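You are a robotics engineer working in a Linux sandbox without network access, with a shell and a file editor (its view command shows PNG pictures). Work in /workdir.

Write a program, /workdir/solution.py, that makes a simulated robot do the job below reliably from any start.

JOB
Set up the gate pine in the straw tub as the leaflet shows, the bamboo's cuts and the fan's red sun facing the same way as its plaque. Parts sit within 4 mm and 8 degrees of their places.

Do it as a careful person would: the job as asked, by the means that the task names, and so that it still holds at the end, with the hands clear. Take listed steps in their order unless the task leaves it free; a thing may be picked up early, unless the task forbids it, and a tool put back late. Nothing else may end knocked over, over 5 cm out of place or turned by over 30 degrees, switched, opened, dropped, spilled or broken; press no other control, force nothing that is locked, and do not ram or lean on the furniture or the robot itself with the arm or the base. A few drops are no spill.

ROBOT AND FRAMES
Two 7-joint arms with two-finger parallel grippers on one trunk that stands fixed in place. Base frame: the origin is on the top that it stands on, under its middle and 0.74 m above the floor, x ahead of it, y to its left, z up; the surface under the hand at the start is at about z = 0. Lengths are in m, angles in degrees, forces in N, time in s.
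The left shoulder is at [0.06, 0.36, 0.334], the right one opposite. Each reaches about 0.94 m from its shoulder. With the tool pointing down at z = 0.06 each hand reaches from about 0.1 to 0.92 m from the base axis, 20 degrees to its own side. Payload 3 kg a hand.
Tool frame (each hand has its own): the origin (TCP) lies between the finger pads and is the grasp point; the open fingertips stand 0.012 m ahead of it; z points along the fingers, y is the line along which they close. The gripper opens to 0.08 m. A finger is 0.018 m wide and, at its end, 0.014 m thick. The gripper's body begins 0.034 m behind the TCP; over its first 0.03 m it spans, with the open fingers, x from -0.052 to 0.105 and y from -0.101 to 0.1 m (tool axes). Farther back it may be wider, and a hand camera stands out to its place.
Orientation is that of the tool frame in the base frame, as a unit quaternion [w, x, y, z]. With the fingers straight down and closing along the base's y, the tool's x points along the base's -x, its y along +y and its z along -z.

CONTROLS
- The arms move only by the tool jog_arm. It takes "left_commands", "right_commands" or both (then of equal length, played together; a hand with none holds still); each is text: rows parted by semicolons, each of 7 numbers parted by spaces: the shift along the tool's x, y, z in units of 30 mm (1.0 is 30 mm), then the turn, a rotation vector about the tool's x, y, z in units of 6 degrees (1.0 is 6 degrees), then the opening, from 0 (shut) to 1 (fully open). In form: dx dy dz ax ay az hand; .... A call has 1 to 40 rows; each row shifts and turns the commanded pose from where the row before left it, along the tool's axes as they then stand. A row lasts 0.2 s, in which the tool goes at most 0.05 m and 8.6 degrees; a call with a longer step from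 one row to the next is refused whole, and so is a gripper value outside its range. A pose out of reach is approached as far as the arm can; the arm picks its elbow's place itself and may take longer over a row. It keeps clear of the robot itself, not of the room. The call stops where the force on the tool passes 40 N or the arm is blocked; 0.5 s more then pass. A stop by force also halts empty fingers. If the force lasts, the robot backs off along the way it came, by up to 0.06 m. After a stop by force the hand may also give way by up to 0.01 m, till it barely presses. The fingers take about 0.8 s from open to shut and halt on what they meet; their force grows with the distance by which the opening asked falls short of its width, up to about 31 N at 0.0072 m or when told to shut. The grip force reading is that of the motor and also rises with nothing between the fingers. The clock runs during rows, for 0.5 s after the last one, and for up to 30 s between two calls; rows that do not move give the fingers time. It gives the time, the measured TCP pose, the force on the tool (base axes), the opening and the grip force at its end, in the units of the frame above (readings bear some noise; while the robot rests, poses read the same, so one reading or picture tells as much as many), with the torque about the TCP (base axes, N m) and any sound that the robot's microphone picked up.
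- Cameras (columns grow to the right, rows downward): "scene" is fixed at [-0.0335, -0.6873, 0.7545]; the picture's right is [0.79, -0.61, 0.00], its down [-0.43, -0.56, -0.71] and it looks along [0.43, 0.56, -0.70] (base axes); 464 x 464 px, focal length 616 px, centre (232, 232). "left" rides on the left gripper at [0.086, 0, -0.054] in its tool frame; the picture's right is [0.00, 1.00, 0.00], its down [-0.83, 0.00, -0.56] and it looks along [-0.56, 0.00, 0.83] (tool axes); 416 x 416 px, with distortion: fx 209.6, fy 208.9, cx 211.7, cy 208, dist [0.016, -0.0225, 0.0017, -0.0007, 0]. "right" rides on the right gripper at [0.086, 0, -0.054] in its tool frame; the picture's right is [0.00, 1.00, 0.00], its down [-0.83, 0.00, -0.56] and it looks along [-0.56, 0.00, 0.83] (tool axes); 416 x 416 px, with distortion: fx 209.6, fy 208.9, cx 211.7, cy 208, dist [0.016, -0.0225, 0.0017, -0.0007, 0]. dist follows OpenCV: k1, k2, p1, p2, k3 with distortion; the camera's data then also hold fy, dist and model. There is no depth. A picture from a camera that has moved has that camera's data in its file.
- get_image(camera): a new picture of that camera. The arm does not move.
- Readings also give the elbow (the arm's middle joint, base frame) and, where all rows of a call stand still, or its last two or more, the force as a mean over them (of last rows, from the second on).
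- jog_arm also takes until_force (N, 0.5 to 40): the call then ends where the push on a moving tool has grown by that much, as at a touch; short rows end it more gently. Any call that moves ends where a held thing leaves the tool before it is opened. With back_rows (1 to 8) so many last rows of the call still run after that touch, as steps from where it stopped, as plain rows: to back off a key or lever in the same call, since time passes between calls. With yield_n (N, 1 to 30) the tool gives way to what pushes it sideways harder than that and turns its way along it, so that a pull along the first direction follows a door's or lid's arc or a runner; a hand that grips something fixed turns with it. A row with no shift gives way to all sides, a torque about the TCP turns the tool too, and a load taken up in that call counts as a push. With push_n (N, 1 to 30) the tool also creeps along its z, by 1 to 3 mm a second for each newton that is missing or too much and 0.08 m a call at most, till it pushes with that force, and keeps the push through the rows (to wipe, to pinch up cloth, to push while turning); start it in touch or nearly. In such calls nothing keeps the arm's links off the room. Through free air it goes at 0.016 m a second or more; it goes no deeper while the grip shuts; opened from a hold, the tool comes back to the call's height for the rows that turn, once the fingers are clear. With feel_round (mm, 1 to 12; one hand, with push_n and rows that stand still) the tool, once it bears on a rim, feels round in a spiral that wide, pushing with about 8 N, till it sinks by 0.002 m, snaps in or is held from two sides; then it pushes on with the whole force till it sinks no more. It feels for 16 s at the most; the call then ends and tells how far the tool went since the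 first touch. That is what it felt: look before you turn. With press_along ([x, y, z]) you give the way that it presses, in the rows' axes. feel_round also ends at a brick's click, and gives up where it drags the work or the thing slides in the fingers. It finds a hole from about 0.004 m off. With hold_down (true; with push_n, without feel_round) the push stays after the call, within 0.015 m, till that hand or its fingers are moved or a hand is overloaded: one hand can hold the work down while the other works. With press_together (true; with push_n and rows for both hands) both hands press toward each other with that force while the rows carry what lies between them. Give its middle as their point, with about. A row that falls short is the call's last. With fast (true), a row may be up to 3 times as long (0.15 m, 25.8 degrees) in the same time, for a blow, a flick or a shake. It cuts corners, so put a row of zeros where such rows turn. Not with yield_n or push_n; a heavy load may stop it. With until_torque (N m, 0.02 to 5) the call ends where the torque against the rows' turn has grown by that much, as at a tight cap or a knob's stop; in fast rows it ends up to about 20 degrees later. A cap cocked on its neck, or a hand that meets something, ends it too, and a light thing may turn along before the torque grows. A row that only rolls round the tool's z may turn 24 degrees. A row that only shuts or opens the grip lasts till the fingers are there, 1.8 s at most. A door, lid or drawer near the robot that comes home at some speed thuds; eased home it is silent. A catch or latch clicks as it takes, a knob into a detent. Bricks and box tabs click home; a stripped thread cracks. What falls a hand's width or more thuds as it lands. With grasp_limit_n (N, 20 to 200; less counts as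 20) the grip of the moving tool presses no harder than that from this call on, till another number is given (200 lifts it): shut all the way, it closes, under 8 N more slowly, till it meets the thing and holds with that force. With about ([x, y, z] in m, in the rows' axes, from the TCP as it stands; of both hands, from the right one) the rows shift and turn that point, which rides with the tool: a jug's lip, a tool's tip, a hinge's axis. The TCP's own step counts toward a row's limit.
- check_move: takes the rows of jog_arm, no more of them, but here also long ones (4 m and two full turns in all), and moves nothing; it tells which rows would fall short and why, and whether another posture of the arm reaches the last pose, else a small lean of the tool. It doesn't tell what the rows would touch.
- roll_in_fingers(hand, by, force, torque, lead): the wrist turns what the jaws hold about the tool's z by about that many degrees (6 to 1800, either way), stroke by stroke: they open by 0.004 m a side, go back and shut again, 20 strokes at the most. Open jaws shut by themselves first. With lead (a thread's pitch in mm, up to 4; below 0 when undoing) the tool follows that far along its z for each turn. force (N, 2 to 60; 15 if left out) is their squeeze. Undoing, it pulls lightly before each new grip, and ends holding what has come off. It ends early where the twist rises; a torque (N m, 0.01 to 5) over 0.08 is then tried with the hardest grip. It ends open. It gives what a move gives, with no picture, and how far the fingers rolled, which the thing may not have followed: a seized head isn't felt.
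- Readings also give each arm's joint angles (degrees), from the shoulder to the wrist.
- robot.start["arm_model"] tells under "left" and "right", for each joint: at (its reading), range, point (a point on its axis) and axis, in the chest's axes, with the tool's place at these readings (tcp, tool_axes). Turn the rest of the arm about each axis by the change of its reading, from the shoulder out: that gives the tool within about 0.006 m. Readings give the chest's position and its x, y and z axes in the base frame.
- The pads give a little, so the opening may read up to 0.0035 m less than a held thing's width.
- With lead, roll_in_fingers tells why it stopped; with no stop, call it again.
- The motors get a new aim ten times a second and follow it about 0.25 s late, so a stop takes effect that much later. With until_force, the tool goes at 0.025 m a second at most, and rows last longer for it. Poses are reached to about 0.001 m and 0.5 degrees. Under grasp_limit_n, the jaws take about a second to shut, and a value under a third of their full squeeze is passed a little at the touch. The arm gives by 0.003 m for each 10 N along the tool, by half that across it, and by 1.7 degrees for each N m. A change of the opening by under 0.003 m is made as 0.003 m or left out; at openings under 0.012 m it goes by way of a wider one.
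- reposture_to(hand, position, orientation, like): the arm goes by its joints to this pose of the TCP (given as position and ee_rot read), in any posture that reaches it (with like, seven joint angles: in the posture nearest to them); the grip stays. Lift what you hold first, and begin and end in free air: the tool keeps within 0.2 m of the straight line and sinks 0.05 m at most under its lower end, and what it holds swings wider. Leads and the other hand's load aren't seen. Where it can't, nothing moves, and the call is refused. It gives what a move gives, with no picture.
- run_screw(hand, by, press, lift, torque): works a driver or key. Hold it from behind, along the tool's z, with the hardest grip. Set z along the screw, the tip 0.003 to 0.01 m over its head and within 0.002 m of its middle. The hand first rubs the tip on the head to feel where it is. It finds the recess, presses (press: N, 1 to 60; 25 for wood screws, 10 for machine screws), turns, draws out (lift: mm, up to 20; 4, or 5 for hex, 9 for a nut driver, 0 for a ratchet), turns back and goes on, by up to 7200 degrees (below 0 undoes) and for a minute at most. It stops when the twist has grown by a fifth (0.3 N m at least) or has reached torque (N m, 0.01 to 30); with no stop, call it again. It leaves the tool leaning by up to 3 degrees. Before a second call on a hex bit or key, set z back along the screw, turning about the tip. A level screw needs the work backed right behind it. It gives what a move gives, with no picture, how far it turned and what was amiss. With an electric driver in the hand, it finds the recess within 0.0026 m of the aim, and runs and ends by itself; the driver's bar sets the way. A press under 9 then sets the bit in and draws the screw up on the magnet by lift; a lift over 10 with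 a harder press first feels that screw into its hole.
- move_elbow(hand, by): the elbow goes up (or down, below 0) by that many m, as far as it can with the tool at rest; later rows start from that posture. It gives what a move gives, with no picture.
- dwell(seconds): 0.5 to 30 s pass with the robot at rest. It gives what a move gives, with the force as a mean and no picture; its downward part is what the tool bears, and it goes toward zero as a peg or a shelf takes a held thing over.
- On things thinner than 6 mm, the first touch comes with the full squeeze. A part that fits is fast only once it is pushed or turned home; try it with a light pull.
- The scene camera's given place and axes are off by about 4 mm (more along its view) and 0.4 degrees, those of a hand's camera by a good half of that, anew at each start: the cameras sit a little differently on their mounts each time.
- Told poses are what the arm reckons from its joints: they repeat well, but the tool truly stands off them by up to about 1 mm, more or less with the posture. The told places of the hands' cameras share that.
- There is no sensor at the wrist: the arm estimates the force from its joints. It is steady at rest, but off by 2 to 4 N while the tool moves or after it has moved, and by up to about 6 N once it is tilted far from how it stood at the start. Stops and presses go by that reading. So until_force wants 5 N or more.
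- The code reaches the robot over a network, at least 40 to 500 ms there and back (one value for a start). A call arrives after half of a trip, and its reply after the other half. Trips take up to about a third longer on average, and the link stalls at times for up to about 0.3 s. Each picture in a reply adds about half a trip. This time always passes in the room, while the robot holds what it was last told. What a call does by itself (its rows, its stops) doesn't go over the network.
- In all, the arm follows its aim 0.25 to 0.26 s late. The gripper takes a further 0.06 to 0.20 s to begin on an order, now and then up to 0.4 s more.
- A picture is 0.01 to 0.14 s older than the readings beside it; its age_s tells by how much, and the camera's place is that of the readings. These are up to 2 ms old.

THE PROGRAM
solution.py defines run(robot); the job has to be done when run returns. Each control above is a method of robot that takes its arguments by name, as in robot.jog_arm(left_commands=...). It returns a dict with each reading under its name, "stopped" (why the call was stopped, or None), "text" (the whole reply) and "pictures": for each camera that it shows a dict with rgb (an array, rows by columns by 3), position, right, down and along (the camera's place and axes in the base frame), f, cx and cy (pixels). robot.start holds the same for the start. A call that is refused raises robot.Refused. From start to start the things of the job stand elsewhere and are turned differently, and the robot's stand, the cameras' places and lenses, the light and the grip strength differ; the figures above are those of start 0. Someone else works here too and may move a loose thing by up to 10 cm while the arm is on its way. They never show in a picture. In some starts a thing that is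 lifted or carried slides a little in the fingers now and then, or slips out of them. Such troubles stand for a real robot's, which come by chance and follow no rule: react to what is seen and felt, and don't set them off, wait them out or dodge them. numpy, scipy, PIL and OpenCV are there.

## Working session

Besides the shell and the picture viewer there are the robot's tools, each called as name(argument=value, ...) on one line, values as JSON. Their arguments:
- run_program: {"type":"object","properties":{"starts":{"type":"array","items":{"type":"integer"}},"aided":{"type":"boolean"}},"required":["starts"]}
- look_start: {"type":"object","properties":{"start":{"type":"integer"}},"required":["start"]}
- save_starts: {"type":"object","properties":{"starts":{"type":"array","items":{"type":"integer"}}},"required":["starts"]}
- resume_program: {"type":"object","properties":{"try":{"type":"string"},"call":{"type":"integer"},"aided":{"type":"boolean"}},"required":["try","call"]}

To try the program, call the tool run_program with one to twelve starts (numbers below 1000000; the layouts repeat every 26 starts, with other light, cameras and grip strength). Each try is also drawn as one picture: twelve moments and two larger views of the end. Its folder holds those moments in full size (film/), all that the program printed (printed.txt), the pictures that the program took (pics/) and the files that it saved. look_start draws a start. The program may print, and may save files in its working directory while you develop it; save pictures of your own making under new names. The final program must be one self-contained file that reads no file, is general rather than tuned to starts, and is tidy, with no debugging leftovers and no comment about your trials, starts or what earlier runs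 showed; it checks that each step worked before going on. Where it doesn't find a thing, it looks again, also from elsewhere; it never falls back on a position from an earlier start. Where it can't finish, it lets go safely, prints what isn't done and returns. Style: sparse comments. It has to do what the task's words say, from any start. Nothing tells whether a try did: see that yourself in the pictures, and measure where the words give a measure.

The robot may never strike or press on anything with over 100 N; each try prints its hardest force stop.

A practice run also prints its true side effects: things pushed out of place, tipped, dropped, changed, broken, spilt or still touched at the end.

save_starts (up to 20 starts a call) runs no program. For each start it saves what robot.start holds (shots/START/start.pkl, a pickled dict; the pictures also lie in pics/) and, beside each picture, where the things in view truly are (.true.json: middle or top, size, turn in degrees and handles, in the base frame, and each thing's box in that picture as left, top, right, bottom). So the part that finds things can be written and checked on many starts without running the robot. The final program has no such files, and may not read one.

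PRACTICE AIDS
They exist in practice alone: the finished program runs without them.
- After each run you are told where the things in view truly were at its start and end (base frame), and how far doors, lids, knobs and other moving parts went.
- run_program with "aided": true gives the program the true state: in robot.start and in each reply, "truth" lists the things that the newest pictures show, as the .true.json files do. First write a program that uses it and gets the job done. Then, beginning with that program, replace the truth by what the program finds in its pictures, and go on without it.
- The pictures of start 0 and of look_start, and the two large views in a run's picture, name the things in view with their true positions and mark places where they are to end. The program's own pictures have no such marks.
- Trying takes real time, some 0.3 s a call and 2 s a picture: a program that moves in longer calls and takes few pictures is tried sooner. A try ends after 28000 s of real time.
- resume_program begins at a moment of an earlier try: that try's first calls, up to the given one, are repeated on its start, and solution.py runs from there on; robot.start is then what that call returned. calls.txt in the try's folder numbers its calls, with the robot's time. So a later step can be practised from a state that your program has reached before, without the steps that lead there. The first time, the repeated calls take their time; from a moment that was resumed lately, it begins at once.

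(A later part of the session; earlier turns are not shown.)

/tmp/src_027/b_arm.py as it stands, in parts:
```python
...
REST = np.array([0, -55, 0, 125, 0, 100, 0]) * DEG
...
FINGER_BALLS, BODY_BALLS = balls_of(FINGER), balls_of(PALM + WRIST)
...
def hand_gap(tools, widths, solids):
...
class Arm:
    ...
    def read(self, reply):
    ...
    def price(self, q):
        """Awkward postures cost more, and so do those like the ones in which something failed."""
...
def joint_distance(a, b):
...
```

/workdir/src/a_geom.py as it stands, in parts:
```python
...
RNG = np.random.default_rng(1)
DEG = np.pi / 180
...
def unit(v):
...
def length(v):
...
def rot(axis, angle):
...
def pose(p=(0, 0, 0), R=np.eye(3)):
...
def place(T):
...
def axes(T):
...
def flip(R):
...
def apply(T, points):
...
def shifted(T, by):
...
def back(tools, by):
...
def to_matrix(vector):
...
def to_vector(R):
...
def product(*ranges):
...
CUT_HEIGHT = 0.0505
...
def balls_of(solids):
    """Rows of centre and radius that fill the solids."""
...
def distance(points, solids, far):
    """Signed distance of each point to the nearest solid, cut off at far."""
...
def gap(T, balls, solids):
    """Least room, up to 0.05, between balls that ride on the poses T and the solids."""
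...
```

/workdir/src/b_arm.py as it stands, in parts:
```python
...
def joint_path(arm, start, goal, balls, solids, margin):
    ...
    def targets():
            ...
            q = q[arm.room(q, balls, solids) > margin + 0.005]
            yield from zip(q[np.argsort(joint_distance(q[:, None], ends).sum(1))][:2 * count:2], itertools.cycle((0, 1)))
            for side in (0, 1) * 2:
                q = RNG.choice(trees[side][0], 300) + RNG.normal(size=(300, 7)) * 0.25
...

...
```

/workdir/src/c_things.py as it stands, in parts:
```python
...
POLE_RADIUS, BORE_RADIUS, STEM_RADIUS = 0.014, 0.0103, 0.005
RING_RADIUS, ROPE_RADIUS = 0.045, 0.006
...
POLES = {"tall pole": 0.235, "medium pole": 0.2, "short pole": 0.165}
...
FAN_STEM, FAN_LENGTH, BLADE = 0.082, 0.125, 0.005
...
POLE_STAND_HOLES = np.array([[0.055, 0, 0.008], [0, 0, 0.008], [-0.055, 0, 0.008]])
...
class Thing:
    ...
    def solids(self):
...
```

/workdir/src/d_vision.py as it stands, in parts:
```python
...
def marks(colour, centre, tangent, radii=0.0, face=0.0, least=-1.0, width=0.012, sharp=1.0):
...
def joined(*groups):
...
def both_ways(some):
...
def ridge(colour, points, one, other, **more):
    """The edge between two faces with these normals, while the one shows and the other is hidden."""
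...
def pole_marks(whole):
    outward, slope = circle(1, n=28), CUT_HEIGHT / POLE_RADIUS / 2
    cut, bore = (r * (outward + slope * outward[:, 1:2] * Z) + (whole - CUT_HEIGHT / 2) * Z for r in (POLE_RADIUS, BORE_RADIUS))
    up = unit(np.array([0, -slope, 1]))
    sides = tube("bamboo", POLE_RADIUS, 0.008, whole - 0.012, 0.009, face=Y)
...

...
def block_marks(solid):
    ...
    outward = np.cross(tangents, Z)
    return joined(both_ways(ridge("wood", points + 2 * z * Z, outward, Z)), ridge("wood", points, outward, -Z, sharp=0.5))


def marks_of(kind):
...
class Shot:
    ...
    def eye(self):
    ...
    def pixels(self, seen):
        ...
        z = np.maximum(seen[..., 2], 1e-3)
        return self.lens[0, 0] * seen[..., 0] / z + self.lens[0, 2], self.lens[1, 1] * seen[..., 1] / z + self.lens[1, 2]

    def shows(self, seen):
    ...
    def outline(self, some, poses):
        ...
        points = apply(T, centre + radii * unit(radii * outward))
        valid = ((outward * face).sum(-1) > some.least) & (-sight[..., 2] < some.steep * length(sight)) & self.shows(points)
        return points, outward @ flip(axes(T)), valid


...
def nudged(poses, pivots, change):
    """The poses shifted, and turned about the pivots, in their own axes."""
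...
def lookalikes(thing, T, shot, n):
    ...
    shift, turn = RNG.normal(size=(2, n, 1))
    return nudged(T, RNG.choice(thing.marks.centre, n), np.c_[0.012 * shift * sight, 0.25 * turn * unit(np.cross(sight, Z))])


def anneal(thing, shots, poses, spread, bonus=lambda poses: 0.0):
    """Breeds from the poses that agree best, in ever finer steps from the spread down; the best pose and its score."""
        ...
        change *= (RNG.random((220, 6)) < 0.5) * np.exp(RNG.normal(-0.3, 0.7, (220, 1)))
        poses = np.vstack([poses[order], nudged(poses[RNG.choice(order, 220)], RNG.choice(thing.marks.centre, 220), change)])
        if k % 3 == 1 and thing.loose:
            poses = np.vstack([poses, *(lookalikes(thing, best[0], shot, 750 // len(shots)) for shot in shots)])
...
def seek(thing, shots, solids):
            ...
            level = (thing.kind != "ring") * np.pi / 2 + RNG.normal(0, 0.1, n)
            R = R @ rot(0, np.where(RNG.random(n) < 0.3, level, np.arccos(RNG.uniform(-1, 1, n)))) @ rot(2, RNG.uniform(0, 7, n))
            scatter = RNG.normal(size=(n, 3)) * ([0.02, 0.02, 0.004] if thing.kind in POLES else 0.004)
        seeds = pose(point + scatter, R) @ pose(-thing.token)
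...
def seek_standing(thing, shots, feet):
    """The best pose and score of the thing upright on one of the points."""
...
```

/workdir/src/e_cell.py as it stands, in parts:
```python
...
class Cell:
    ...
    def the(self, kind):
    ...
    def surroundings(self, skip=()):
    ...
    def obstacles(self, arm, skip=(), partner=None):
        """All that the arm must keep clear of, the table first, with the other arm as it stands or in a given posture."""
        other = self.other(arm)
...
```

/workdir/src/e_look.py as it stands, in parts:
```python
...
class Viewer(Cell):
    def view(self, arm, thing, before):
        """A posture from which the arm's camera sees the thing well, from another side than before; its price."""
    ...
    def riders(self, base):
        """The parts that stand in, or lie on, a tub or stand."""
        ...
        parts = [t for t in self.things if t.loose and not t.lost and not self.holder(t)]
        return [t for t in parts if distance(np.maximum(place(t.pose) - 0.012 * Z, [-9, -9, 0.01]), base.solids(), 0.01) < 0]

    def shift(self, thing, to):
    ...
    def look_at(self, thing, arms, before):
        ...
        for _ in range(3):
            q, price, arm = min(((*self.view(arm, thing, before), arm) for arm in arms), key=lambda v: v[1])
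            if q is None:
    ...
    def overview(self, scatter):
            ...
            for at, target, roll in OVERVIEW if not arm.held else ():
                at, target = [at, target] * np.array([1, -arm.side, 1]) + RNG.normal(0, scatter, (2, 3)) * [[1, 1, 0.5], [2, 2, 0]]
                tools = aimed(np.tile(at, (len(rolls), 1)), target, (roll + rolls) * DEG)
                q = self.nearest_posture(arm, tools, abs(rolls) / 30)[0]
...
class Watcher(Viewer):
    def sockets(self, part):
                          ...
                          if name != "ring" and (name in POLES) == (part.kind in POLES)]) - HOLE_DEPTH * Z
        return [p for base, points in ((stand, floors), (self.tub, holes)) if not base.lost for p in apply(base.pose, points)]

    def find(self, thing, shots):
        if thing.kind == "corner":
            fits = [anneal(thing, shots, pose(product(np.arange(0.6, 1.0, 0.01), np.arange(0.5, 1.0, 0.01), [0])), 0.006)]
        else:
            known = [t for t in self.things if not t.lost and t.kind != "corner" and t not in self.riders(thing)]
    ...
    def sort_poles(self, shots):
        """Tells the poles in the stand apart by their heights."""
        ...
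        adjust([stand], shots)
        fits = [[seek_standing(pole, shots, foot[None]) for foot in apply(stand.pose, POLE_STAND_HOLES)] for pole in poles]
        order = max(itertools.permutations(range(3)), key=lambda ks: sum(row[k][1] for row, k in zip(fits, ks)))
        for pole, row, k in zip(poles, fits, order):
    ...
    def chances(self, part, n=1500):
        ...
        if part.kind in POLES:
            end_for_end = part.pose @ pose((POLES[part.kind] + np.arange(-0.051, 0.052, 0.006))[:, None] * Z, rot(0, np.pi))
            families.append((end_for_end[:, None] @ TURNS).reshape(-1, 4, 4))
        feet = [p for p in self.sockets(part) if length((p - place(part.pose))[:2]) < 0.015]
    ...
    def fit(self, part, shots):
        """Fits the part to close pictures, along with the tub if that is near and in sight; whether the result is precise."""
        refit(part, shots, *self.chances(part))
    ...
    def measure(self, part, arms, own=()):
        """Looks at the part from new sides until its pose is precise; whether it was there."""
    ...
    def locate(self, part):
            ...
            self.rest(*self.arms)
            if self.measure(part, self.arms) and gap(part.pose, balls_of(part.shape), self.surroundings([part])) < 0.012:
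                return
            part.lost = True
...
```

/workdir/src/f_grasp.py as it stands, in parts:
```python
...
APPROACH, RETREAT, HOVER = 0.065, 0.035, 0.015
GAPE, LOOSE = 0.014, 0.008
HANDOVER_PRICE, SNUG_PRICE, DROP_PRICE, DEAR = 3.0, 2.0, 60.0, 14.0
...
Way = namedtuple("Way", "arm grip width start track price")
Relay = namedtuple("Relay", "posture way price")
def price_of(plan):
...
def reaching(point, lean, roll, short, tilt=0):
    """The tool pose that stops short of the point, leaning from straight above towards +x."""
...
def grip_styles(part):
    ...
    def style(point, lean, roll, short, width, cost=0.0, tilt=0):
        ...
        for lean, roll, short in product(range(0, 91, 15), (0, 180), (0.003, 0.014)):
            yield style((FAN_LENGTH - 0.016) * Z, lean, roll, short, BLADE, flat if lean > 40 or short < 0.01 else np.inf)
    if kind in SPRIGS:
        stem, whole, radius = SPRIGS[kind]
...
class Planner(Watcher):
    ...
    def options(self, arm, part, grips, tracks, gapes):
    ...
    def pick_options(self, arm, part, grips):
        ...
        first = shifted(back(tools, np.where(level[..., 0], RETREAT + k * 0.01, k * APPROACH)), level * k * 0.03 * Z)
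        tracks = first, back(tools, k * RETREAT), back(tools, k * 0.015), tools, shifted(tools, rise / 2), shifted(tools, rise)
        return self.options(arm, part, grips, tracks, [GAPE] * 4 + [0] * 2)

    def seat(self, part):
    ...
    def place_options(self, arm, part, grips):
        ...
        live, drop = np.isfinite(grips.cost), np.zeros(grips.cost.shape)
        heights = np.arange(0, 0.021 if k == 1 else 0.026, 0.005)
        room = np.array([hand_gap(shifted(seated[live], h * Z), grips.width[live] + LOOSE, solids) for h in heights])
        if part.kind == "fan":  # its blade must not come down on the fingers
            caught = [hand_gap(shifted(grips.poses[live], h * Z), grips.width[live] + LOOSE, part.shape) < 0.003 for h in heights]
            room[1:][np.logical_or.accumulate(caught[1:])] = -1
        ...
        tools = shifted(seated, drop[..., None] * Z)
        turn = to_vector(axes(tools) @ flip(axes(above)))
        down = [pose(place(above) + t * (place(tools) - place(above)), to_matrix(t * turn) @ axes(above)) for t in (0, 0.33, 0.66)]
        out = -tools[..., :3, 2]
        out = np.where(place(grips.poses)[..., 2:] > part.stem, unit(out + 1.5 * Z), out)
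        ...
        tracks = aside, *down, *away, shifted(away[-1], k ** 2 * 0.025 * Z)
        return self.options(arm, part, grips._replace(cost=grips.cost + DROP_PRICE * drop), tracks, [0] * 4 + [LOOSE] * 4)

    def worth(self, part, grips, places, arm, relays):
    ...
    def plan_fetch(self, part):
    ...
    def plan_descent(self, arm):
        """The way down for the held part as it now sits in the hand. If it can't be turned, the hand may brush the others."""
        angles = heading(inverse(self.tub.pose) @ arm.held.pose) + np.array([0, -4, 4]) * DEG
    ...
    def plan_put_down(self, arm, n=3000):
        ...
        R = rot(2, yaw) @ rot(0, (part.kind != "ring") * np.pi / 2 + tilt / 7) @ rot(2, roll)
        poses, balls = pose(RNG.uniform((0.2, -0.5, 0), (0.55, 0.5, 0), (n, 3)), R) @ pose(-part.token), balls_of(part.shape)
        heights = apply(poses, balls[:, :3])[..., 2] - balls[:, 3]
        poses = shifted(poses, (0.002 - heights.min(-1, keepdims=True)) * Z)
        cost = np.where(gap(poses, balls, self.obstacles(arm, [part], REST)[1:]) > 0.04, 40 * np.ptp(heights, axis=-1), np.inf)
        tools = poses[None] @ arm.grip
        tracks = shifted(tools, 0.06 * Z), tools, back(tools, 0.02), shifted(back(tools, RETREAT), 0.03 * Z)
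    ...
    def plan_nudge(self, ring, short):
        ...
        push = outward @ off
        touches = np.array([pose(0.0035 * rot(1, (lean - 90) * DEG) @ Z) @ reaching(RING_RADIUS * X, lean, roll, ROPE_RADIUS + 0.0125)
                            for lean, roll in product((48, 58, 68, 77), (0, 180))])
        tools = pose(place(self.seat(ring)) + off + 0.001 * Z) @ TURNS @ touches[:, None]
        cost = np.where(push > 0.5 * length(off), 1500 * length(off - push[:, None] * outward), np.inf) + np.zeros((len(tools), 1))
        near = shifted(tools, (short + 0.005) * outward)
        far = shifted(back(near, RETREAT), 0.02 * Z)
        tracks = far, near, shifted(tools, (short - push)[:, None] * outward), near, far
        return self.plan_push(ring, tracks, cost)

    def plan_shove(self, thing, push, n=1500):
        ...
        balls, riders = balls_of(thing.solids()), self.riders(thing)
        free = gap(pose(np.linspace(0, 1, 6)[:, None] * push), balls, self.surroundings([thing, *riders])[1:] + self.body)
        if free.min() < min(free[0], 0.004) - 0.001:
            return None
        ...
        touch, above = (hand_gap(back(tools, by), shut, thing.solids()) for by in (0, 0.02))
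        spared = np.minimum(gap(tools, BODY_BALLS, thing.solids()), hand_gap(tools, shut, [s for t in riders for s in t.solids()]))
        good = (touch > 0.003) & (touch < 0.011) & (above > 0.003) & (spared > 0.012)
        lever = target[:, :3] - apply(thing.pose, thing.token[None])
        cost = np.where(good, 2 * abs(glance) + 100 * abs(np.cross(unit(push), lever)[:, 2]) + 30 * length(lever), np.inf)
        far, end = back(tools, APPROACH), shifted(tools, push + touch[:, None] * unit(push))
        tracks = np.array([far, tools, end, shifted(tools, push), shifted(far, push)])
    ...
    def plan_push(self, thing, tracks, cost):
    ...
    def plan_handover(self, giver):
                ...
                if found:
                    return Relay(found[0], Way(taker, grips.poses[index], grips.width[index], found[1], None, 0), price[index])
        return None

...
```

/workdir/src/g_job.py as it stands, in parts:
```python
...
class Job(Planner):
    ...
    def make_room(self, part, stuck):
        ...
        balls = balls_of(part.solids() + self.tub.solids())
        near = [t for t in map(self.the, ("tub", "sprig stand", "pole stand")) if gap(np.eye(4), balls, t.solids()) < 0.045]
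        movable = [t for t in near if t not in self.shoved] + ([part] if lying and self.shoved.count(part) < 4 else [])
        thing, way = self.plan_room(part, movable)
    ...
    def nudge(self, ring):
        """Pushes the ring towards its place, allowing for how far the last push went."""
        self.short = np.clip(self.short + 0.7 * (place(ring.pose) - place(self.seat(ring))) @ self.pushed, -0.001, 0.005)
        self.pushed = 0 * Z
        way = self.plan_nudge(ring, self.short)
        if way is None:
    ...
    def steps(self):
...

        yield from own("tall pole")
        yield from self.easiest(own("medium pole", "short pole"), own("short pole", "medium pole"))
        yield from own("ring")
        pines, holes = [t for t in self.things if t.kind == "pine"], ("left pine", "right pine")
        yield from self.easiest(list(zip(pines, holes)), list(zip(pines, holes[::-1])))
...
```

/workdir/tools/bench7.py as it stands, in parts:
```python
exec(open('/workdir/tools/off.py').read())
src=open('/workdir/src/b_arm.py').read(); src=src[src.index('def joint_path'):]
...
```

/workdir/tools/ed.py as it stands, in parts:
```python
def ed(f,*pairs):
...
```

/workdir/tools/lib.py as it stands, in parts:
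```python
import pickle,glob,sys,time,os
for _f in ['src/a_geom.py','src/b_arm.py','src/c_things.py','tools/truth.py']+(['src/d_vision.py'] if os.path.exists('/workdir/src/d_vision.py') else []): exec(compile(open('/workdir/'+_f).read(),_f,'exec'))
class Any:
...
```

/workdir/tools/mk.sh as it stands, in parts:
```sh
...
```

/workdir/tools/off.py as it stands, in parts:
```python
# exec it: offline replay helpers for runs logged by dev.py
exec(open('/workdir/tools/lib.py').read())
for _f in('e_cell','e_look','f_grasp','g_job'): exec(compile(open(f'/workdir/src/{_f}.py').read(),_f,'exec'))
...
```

```bash
cd /workdir; cp -r src /tmp/src_030; python3 - <<'E'
exec(open('/workdir/tools/ed.py').read())
ed('b_arm','''            yield from zip(q[np.argsort(joint_distance(q[:, None], ends).sum(1))][:2 * count:2], itertools.cycle((0, 1)))
''','''            detour = joint_distance(q[:, None], ends).sum(1)
            yield from zip(q[np.argsort(detour)][:2 * count:2], itertools.cycle((0, 1)))
''')
ed('d_vision','''    cut, bore = (r * (outward + slope * outward[:, 1:2] * Z) + (whole - CUT_HEIGHT / 2) * Z for r in (POLE_RADIUS, BORE_RADIUS))
''','''    oval = outward + slope * outward[:, 1:2] * Z
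    cut, bore = (r * oval + (whole - CUT_HEIGHT / 2) * Z for r in (POLE_RADIUS, BORE_RADIUS))
''','''    return joined(both_ways(ridge("wood", points + 2 * z * Z, outward, Z)), ridge("wood", points, outward, -Z, sharp=0.5))
''','''    return joined(both_ways(ridge("wood", points + 2 * z * Z, outward, Z)),
                  ridge("wood", points, outward, -Z, sharp=0.5))
''','''        return self.lens[0, 0] * seen[..., 0] / z + self.lens[0, 2], self.lens[1, 1] * seen[..., 1] / z + self.lens[1, 2]
''','''        return [self.lens[k, k] * seen[..., k] / z + self.lens[k, 2] for k in (0, 1)]
''','''        valid = ((outward * face).sum(-1) > some.least) & (-sight[..., 2] < some.steep * length(sight)) & self.shows(points)
        return points, outward @ flip(axes(T)), valid
''','''        valid = ((outward * face).sum(-1) > some.least) & (-sight[..., 2] < some.steep * length(sight))
        return points, outward @ flip(axes(T)), valid & self.shows(points)
''','''    return nudged(T, RNG.choice(thing.marks.centre, n), np.c_[0.012 * shift * sight, 0.25 * turn * unit(np.cross(sight, Z))])
''','''    change = np.c_[0.012 * shift * sight, 0.25 * turn * unit(np.cross(sight, Z))]
    return nudged(T, RNG.choice(thing.marks.centre, n), change)
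''','''        poses = np.vstack([poses[order], nudged(poses[RNG.choice(order, 220)], RNG.choice(thing.marks.centre, 220), change)])
''','''        brood = nudged(poses[RNG.choice(order, 220)], RNG.choice(thing.marks.centre, 220), change)
        poses = np.vstack([poses[order], brood])
''','''            R = R @ rot(0, np.where(RNG.random(n) < 0.3, level, np.arccos(RNG.uniform(-1, 1, n)))) @ rot(2, RNG.uniform(0, 7, n))
''','''            tilt = np.where(RNG.random(n) < 0.3, level, np.arccos(RNG.uniform(-1, 1, n)))
            R = R @ rot(0, tilt) @ rot(2, RNG.uniform(0, 7, n))
''')
ed('e_cell','''"""All that the arm must keep clear of, the table first, with the other arm as it stands or in a given posture."""''','''"""What the arm must keep clear of, the table first, with the other arm as it stands or in a given posture."""''')
ed('e_look','''        return [t for t in parts if distance(np.maximum(place(t.pose) - 0.012 * Z, [-9, -9, 0.01]), base.solids(), 0.01) < 0]
''','''        below = (np.maximum(place(t.pose) - 0.012 * Z, [-9, -9, 0.01]) for t in parts)
        return [t for t, point in zip(parts, below) if distance(point, base.solids(), 0.01) < 0]
''','''                at, target = [at, target] * np.array([1, -arm.side, 1]) + RNG.normal(0, scatter, (2, 3)) * [[1, 1, 0.5], [2, 2, 0]]
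''','''                aside = RNG.normal(0, scatter, (2, 3)) * [[1, 1, 0.5], [2, 2, 0]]
                at, target = [at, target] * np.array([1, -arm.side, 1]) + aside
''','''        return [p for base, points in ((stand, floors), (self.tub, holes)) if not base.lost for p in apply(base.pose, points)]
''','''        return [p for base, points in ((stand, floors), (self.tub, holes)) if not base.lost
                for p in apply(base.pose, points)]
''','''            fits = [anneal(thing, shots, pose(product(np.arange(0.6, 1.0, 0.01), np.arange(0.5, 1.0, 0.01), [0])), 0.006)]
''','''            grid = product(np.arange(0.6, 1.0, 0.01), np.arange(0.5, 1.0, 0.01), [0])
            fits = [anneal(thing, shots, pose(grid), 0.006)]
''','''        fits = [[seek_standing(pole, shots, foot[None]) for foot in apply(stand.pose, POLE_STAND_HOLES)] for pole in poles]
''','''        feet = apply(stand.pose, POLE_STAND_HOLES)
        fits = [[seek_standing(pole, shots, foot[None]) for foot in feet] for pole in poles]
''','''            end_for_end = part.pose @ pose((POLES[part.kind] + np.arange(-0.051, 0.052, 0.006))[:, None] * Z, rot(0, np.pi))
''','''            tops = (POLES[part.kind] + np.arange(-0.051, 0.052, 0.006))[:, None] * Z
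            end_for_end = part.pose @ pose(tops, rot(0, np.pi))
''','''"""Fits the part to close pictures, along with the tub if that is near and in sight; whether the result is precise."""''','''"""Fits the part to close pictures, with the tub if that is near and in sight; whether it is precise."""''',
'''            if self.measure(part, self.arms) and gap(part.pose, balls_of(part.shape), self.surroundings([part])) < 0.012:
''','''            seen = self.measure(part, self.arms)
            if seen and gap(part.pose, balls_of(part.shape), self.surroundings([part])) < 0.012:
''','''            q, price, arm = min(((*self.view(arm, thing, before), arm) for arm in arms), key=lambda v: v[1])''','''            q, _, arm = min(((*self.view(arm, thing, before), arm) for arm in arms), key=lambda v: v[1])''')
ed('f_grasp','''            yield style((FAN_LENGTH - 0.016) * Z, lean, roll, short, BLADE, flat if lean > 40 or short < 0.01 else np.inf)
''','''            cost = flat if lean > 40 or short < 0.01 else np.inf
            yield style((FAN_LENGTH - 0.016) * Z, lean, roll, short, BLADE, cost)
''','''        tracks = first, back(tools, k * RETREAT), back(tools, k * 0.015), tools, shifted(tools, rise / 2), shifted(tools, rise)
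''','''        tracks = (first, back(tools, k * RETREAT), back(tools, k * 0.015), tools,
                  shifted(tools, rise / 2), shifted(tools, rise))
''','''        heights = np.arange(0, 0.021 if k == 1 else 0.026, 0.005)
        room = np.array([hand_gap(shifted(seated[live], h * Z), grips.width[live] + LOOSE, solids) for h in heights])
''','''        heights, opened = np.arange(0, 0.021 if k == 1 else 0.026, 0.005), grips.width[live] + LOOSE
        room = np.array([hand_gap(shifted(seated[live], h * Z), opened, solids) for h in heights])
''','''hand_gap(shifted(grips.poses[live], h * Z), grips.width[live] + LOOSE, part.shape)''','''hand_gap(shifted(grips.poses[live], h * Z), opened, part.shape)''',
'''        turn = to_vector(axes(tools) @ flip(axes(above)))
        down = [pose(place(above) + t * (place(tools) - place(above)), to_matrix(t * turn) @ axes(above)) for t in (0, 0.33, 0.66)]
''','''        fall, turn = place(tools) - place(above), to_vector(axes(tools) @ flip(axes(above)))
        down = [pose(place(above) + t * fall, to_matrix(t * turn) @ axes(above)) for t in (0, 0.33, 0.66)]
''','''        return self.options(arm, part, grips._replace(cost=grips.cost + DROP_PRICE * drop), tracks, [0] * 4 + [LOOSE] * 4)
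''','''        grips = grips._replace(cost=grips.cost + DROP_PRICE * drop)
        return self.options(arm, part, grips, tracks, [0] * 4 + [LOOSE] * 4)
''','''"""The way down for the held part as it now sits in the hand. If it can't be turned, the hand may brush the others."""''','''"""The way down for the part as it now sits in the hand. If it can't be turned, the hand may brush others."""''',
'''        poses, balls = pose(RNG.uniform((0.2, -0.5, 0), (0.55, 0.5, 0), (n, 3)), R) @ pose(-part.token), balls_of(part.shape)
''','''        poses = pose(RNG.uniform((0.2, -0.5, 0), (0.55, 0.5, 0), (n, 3)), R) @ pose(-part.token)
        balls = balls_of(part.shape)
''','''        cost = np.where(gap(poses, balls, self.obstacles(arm, [part], REST)[1:]) > 0.04, 40 * np.ptp(heights, axis=-1), np.inf)
''','''        free = gap(poses, balls, self.obstacles(arm, [part], REST)[1:]) > 0.04
        cost = np.where(free, 40 * np.ptp(heights, axis=-1), np.inf)
''','''        touches = np.array([pose(0.0035 * rot(1, (lean - 90) * DEG) @ Z) @ reaching(RING_RADIUS * X, lean, roll, ROPE_RADIUS + 0.0125)
''','''        touches = np.array([pose(0.0035 * rot(1, (lean - 90) * DEG) @ Z)
                            @ reaching(RING_RADIUS * X, lean, roll, ROPE_RADIUS + 0.0125)
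''','''        cost = np.where(push > 0.5 * length(off), 1500 * length(off - push[:, None] * outward), np.inf) + np.zeros((len(tools), 1))
''','''        cost = np.where(push > 0.5 * length(off), 1500 * length(off - push[:, None] * outward), np.inf)
''','''        return self.plan_push(ring, tracks, cost)''','''        return self.plan_push(ring, tracks, np.tile(cost, (len(tools), 1)))''',
'''        free = gap(pose(np.linspace(0, 1, 6)[:, None] * push), balls, self.surroundings([thing, *riders])[1:] + self.body)
''','''        others = self.surroundings([thing, *riders])[1:] + self.body
        free = gap(pose(np.linspace(0, 1, 6)[:, None] * push), balls, others)
''','''        spared = np.minimum(gap(tools, BODY_BALLS, thing.solids()), hand_gap(tools, shut, [s for t in riders for s in t.solids()]))
''','''        spared = np.minimum(gap(tools, BODY_BALLS, thing.solids()),
                            hand_gap(tools, shut, [s for t in riders for s in t.solids()]))
''','''        cost = np.where(good, 2 * abs(glance) + 100 * abs(np.cross(unit(push), lever)[:, 2]) + 30 * length(lever), np.inf)
''','''        askew = abs(np.cross(unit(push), lever)[:, 2])
        cost = np.where(good, 2 * abs(glance) + 100 * askew + 30 * length(lever), np.inf)
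''','''                    return Relay(found[0], Way(taker, grips.poses[index], grips.width[index], found[1], None, 0), price[index])
''','''                    way = Way(taker, grips.poses[index], grips.width[index], found[1], None, 0)
                    return Relay(found[0], way, price[index])
''')
ed('g_job','''        near = [t for t in map(self.the, ("tub", "sprig stand", "pole stand")) if gap(np.eye(4), balls, t.solids()) < 0.045]
''','''        bases = map(self.the, ("tub", "sprig stand", "pole stand"))
        near = [t for t in bases if gap(np.eye(4), balls, t.solids()) < 0.045]
''','''        self.short = np.clip(self.short + 0.7 * (place(ring.pose) - place(self.seat(ring))) @ self.pushed, -0.001, 0.005)
        self.pushed = 0 * Z
''','''        overshoot = (place(ring.pose) - place(self.seat(ring))) @ self.pushed
        self.short, self.pushed = np.clip(self.short + 0.7 * overshoot, -0.001, 0.005), 0 * Z
''')
E
awk 'length>120{print FILENAME":"FNR": "$0}' src/*.py; cat > /tmp/eq.py <<'E'
import sys
src=open('/workdir/tools/off.py').read(); lib=open('/workdir/tools/lib.py').read()
if sys.argv[1]=='old':
    lib=lib.replace("open('/workdir/'+_f)","open(('/workdir/'+_f).replace('/workdir/src/','/tmp/src_030/'))"); src=src.replace('/workdir/src/','/tmp/src_030/')
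exec(lib); exec(src.replace("exec(open('/workdir/tools/lib.py').read())",""))
o=Off('030_start215'); shots=[o.shot(k) for k in (82,83)]; j=o.state(83); p=[t for t in j.things if t.kind=='pine'][0]
j.fit(p,shots); print(place(p.pose)); p.hole='right pine'
w=j.plan_fetch(p); print(w.price); w=j.plan_shove(p,np.array([0,.035,0])); print(w and w.price)
r=j.the('ring'); r.pose=shifted(r.pose,[.004,0,0]); print(j.plan_nudge(r,.002).price); print([t.kind for t in j.riders(j.tub)])
f=j.the('fan'); f.hole='fan'; print(j.plan_fetch(f).price)
S=[o.shot(k) for k in range(8)]; j=o.state(17)
for k in('corner','berry'): print(j.find(j.the(k),S),place(j.the(k).pose))
j.sort_poles(S); print(place(j.the('tall pole').pose)); j.fit(j.the('tall pole'),S[:3]); print(place(j.the('tall pole').pose))
j=o.state(68); a=[a for a in j.arms if a.held][0]; print(price_of(j.plan_handover(a)),price_of(j.plan_put_down(a)))
E
export OMP_NUM_THREADS=1; python3 /tmp/eq.py old > /tmp/o.txt 2>&1 & python3 /tmp/eq.py new > /tmp/n.txt 2>&1; wait; cat /tmp/n.txt; diff /tmp/o.txt /tmp/n.txt && echo same; tools/mk.sh
```

```text
[0.4496681  0.15998829 0.03009881]
9.964880631619753
1.5626393963122283
2.487635961234795
['tall pole', 'medium pole', 'short pole', 'ring']
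1.164621619919462
True [ 8.01585138e-01  7.92270642e-01 -8.88161866e-14]
True [0.22891421 0.24895175 0.0170896 ]
[0.43176545 0.36742266 0.00813348]
[0.43591815 0.36870208 0.01043698]
5.793955613195688 inf
same
```

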